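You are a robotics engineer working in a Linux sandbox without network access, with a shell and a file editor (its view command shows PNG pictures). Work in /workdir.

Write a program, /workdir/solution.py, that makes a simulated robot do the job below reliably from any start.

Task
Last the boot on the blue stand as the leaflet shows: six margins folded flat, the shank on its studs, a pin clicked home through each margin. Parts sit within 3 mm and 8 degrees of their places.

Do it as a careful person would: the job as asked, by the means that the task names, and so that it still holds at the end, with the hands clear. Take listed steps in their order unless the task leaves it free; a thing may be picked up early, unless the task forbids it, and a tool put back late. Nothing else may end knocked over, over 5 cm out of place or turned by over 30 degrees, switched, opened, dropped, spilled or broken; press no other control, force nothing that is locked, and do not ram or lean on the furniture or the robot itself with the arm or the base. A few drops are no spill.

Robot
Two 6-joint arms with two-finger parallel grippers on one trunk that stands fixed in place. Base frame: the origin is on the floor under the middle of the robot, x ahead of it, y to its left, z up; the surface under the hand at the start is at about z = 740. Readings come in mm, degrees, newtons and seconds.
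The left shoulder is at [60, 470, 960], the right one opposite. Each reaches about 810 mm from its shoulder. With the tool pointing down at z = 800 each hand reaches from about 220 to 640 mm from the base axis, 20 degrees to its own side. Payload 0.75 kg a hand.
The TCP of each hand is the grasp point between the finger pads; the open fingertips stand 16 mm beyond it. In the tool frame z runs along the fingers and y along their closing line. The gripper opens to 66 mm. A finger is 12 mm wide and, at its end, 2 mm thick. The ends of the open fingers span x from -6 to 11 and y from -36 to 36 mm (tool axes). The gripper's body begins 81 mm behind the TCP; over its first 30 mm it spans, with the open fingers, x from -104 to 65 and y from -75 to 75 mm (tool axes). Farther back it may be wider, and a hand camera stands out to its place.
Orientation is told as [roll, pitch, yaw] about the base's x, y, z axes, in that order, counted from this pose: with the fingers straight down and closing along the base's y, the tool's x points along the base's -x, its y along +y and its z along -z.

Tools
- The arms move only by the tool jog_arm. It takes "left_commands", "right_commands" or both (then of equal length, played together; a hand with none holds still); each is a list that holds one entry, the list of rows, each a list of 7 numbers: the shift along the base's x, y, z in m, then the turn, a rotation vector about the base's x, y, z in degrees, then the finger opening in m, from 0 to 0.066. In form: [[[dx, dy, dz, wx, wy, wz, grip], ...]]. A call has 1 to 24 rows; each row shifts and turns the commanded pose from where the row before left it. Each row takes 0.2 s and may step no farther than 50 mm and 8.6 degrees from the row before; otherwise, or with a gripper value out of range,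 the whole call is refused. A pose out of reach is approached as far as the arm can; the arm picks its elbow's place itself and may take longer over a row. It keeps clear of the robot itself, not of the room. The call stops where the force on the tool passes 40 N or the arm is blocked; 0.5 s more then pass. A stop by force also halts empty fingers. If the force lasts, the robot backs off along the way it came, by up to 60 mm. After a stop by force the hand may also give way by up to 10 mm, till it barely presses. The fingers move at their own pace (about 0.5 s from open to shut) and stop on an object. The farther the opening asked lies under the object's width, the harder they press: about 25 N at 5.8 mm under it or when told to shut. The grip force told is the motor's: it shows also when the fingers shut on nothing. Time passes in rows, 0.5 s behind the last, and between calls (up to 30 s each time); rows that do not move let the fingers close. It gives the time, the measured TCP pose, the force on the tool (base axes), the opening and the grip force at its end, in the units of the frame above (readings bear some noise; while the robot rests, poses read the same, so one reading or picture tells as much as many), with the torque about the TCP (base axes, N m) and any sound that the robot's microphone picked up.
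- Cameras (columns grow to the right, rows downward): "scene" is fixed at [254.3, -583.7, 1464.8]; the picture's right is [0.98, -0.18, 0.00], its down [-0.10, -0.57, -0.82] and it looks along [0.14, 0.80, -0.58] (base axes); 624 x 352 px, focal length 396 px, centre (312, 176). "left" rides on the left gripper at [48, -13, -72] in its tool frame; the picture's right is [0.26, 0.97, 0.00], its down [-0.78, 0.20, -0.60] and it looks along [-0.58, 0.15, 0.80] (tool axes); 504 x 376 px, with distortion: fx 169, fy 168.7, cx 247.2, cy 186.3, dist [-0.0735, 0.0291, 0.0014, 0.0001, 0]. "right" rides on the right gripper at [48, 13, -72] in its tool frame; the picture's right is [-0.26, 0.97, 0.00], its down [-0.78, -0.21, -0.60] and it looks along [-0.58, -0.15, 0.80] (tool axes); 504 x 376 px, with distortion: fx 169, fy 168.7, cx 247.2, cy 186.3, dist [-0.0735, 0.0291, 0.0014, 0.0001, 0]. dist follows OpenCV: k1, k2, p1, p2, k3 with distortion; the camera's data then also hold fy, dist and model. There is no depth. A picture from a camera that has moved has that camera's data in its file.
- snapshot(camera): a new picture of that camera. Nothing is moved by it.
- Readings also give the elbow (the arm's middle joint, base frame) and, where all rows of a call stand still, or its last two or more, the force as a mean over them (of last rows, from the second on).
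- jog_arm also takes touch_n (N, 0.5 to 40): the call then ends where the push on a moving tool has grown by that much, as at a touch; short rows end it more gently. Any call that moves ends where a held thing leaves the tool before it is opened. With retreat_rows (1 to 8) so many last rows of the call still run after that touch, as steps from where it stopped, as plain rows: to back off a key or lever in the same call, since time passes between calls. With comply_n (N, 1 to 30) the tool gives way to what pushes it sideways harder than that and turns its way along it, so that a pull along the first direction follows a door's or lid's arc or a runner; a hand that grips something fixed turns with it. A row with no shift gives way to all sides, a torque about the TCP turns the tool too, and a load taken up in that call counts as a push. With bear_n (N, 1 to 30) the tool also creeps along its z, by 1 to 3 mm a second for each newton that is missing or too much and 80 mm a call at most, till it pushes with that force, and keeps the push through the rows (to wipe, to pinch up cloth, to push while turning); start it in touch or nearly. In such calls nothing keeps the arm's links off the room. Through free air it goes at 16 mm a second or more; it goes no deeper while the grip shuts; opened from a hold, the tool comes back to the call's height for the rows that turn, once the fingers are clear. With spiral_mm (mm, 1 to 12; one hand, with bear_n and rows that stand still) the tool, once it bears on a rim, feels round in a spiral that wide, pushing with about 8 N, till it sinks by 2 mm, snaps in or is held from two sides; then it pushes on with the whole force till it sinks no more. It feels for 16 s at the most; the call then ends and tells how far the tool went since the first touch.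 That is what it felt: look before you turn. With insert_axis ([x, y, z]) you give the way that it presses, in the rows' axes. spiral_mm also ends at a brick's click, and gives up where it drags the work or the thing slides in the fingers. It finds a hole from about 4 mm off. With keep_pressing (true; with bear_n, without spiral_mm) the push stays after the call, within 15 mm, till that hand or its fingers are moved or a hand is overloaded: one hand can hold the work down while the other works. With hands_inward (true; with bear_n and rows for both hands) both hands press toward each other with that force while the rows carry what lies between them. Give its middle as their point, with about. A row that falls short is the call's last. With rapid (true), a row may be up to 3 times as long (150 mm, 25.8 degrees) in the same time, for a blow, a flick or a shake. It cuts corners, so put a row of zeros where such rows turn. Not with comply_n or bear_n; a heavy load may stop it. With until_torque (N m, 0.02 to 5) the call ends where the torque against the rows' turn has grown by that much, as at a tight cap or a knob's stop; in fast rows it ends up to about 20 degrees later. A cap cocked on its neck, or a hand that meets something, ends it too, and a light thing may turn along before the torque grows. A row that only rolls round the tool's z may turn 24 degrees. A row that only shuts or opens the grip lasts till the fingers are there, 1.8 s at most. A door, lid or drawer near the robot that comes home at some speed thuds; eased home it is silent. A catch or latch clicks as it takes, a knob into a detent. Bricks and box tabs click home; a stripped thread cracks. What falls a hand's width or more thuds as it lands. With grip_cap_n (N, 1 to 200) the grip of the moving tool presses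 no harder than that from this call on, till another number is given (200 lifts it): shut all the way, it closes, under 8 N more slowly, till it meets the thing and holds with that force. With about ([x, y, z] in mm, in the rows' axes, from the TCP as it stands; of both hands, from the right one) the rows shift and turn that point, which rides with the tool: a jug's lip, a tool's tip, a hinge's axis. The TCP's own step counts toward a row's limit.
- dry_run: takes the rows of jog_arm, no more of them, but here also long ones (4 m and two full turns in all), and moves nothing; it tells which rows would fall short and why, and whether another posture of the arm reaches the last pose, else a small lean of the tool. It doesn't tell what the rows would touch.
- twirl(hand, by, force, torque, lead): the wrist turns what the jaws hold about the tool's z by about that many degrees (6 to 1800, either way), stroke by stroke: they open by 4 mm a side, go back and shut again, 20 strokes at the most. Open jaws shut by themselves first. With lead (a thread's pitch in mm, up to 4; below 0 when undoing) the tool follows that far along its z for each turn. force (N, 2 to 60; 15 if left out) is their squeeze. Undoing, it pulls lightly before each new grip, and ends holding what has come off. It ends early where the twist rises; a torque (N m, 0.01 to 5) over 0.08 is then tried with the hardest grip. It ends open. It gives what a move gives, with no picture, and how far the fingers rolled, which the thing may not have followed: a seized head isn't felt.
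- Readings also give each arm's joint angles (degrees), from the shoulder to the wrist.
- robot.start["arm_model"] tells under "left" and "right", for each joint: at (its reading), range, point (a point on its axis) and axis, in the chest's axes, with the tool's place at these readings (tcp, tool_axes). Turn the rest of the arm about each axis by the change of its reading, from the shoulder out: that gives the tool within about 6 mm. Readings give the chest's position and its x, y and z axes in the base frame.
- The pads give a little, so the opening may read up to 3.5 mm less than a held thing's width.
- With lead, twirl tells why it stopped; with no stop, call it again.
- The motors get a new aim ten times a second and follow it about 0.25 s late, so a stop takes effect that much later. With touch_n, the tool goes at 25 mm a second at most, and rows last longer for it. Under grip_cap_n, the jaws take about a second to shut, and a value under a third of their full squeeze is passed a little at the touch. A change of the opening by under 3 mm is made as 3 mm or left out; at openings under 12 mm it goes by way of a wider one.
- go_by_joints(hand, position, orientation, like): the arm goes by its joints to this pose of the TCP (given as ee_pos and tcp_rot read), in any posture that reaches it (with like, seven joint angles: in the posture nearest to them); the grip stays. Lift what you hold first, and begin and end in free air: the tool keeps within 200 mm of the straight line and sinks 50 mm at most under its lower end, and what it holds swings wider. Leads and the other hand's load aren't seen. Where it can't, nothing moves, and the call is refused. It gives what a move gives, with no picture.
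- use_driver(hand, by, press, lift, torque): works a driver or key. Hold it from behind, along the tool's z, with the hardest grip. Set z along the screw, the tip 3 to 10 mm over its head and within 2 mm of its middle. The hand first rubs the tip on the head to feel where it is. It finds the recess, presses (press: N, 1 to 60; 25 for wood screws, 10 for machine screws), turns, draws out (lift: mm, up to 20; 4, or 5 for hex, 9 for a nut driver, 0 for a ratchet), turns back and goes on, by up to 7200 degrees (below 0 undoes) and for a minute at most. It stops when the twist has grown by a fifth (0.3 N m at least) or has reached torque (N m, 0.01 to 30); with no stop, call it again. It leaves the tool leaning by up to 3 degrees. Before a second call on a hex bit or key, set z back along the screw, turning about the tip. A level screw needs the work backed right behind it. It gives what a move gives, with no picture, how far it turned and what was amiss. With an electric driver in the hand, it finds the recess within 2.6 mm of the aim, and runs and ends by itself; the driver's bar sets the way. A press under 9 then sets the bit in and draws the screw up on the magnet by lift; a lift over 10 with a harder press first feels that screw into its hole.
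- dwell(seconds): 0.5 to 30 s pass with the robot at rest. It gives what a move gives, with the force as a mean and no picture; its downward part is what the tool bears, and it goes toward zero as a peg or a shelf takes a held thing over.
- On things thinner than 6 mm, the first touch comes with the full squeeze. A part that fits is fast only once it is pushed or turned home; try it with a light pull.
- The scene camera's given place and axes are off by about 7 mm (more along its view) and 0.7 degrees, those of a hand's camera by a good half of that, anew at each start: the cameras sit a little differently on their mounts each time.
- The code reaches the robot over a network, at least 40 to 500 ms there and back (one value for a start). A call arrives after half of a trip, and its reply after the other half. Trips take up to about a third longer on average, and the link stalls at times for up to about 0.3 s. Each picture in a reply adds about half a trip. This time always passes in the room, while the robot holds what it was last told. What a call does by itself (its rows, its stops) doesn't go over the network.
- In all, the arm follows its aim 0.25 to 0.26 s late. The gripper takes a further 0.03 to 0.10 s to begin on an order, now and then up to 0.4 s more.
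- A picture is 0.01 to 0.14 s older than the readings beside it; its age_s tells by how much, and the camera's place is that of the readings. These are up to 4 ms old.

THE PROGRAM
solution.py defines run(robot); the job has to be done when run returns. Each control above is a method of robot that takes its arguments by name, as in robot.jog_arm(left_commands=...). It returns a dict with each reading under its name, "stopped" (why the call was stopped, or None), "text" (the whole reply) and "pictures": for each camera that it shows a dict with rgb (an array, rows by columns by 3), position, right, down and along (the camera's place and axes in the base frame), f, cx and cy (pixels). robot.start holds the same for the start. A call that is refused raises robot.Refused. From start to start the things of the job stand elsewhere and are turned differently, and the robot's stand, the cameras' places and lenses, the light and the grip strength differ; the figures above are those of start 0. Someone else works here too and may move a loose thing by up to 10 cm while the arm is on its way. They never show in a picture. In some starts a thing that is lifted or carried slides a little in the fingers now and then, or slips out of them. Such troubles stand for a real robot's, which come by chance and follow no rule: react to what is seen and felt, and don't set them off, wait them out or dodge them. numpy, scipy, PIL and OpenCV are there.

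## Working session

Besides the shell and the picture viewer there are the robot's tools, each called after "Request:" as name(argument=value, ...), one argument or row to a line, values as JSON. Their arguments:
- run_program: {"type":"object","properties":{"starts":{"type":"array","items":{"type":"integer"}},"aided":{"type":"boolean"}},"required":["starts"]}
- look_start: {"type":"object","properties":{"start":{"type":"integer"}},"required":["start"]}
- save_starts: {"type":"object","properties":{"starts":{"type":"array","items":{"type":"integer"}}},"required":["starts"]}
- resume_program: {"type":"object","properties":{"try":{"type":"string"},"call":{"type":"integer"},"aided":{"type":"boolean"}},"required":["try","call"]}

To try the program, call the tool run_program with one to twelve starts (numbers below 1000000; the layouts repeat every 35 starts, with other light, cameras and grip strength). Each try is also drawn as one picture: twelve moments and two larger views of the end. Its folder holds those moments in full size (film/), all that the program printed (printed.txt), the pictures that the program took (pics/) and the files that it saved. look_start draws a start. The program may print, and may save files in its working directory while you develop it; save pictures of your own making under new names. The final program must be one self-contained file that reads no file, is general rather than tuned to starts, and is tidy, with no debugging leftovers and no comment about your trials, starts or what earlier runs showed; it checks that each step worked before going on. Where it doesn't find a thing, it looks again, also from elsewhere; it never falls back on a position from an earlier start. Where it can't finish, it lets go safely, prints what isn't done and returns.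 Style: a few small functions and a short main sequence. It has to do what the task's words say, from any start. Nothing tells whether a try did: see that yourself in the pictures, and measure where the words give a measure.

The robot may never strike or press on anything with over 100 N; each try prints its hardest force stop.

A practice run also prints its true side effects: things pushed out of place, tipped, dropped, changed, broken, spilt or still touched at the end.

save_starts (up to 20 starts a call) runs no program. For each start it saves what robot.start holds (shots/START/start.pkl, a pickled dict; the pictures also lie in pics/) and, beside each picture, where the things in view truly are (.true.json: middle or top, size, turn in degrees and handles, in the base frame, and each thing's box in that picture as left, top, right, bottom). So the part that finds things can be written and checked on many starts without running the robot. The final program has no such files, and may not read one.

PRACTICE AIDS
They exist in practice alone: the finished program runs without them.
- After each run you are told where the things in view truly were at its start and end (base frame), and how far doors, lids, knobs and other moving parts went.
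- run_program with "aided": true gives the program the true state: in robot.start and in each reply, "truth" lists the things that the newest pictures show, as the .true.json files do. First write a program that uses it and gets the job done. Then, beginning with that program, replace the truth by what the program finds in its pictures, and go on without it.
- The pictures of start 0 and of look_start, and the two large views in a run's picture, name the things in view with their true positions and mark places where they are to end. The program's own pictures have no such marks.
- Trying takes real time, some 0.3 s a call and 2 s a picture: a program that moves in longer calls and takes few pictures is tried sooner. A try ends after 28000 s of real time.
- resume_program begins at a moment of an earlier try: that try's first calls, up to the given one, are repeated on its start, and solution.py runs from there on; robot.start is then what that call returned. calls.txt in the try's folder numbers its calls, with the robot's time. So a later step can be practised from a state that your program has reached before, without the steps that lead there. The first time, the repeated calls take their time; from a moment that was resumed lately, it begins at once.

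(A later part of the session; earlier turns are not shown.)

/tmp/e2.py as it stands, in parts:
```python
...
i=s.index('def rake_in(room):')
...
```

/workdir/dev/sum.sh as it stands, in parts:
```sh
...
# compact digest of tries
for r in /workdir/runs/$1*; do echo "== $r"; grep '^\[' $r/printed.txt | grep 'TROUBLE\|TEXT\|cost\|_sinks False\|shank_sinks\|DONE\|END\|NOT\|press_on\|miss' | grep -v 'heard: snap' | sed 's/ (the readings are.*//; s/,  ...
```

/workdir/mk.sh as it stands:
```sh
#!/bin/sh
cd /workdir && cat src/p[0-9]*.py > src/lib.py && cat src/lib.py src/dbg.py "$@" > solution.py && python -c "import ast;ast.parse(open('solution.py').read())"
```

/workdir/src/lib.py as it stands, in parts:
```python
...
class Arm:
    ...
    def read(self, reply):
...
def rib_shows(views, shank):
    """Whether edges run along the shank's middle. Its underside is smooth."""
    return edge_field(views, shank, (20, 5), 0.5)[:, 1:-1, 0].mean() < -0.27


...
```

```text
[593 1052s] pin_sinks True h-89 t54 from [ 0.3 -0.2] to [0.4 0.5] 6:6.7 9:4.6 12:3.4 15:2.5 18:-0.8 18:-0.9
[602 1067s] final [[20.2, 52.6, 12.0], [-23.8, -0.7, 11.6], [23.6, 0.3, 14.1], [-19.8, 52.5, 12.2], [-29.0, -54.0, 11.1], [26.9, -53.2, 12.5]]
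[607 1077s] DONE
[607 1077s] END real 693 s, cpu 37 s, 88 pictures
```

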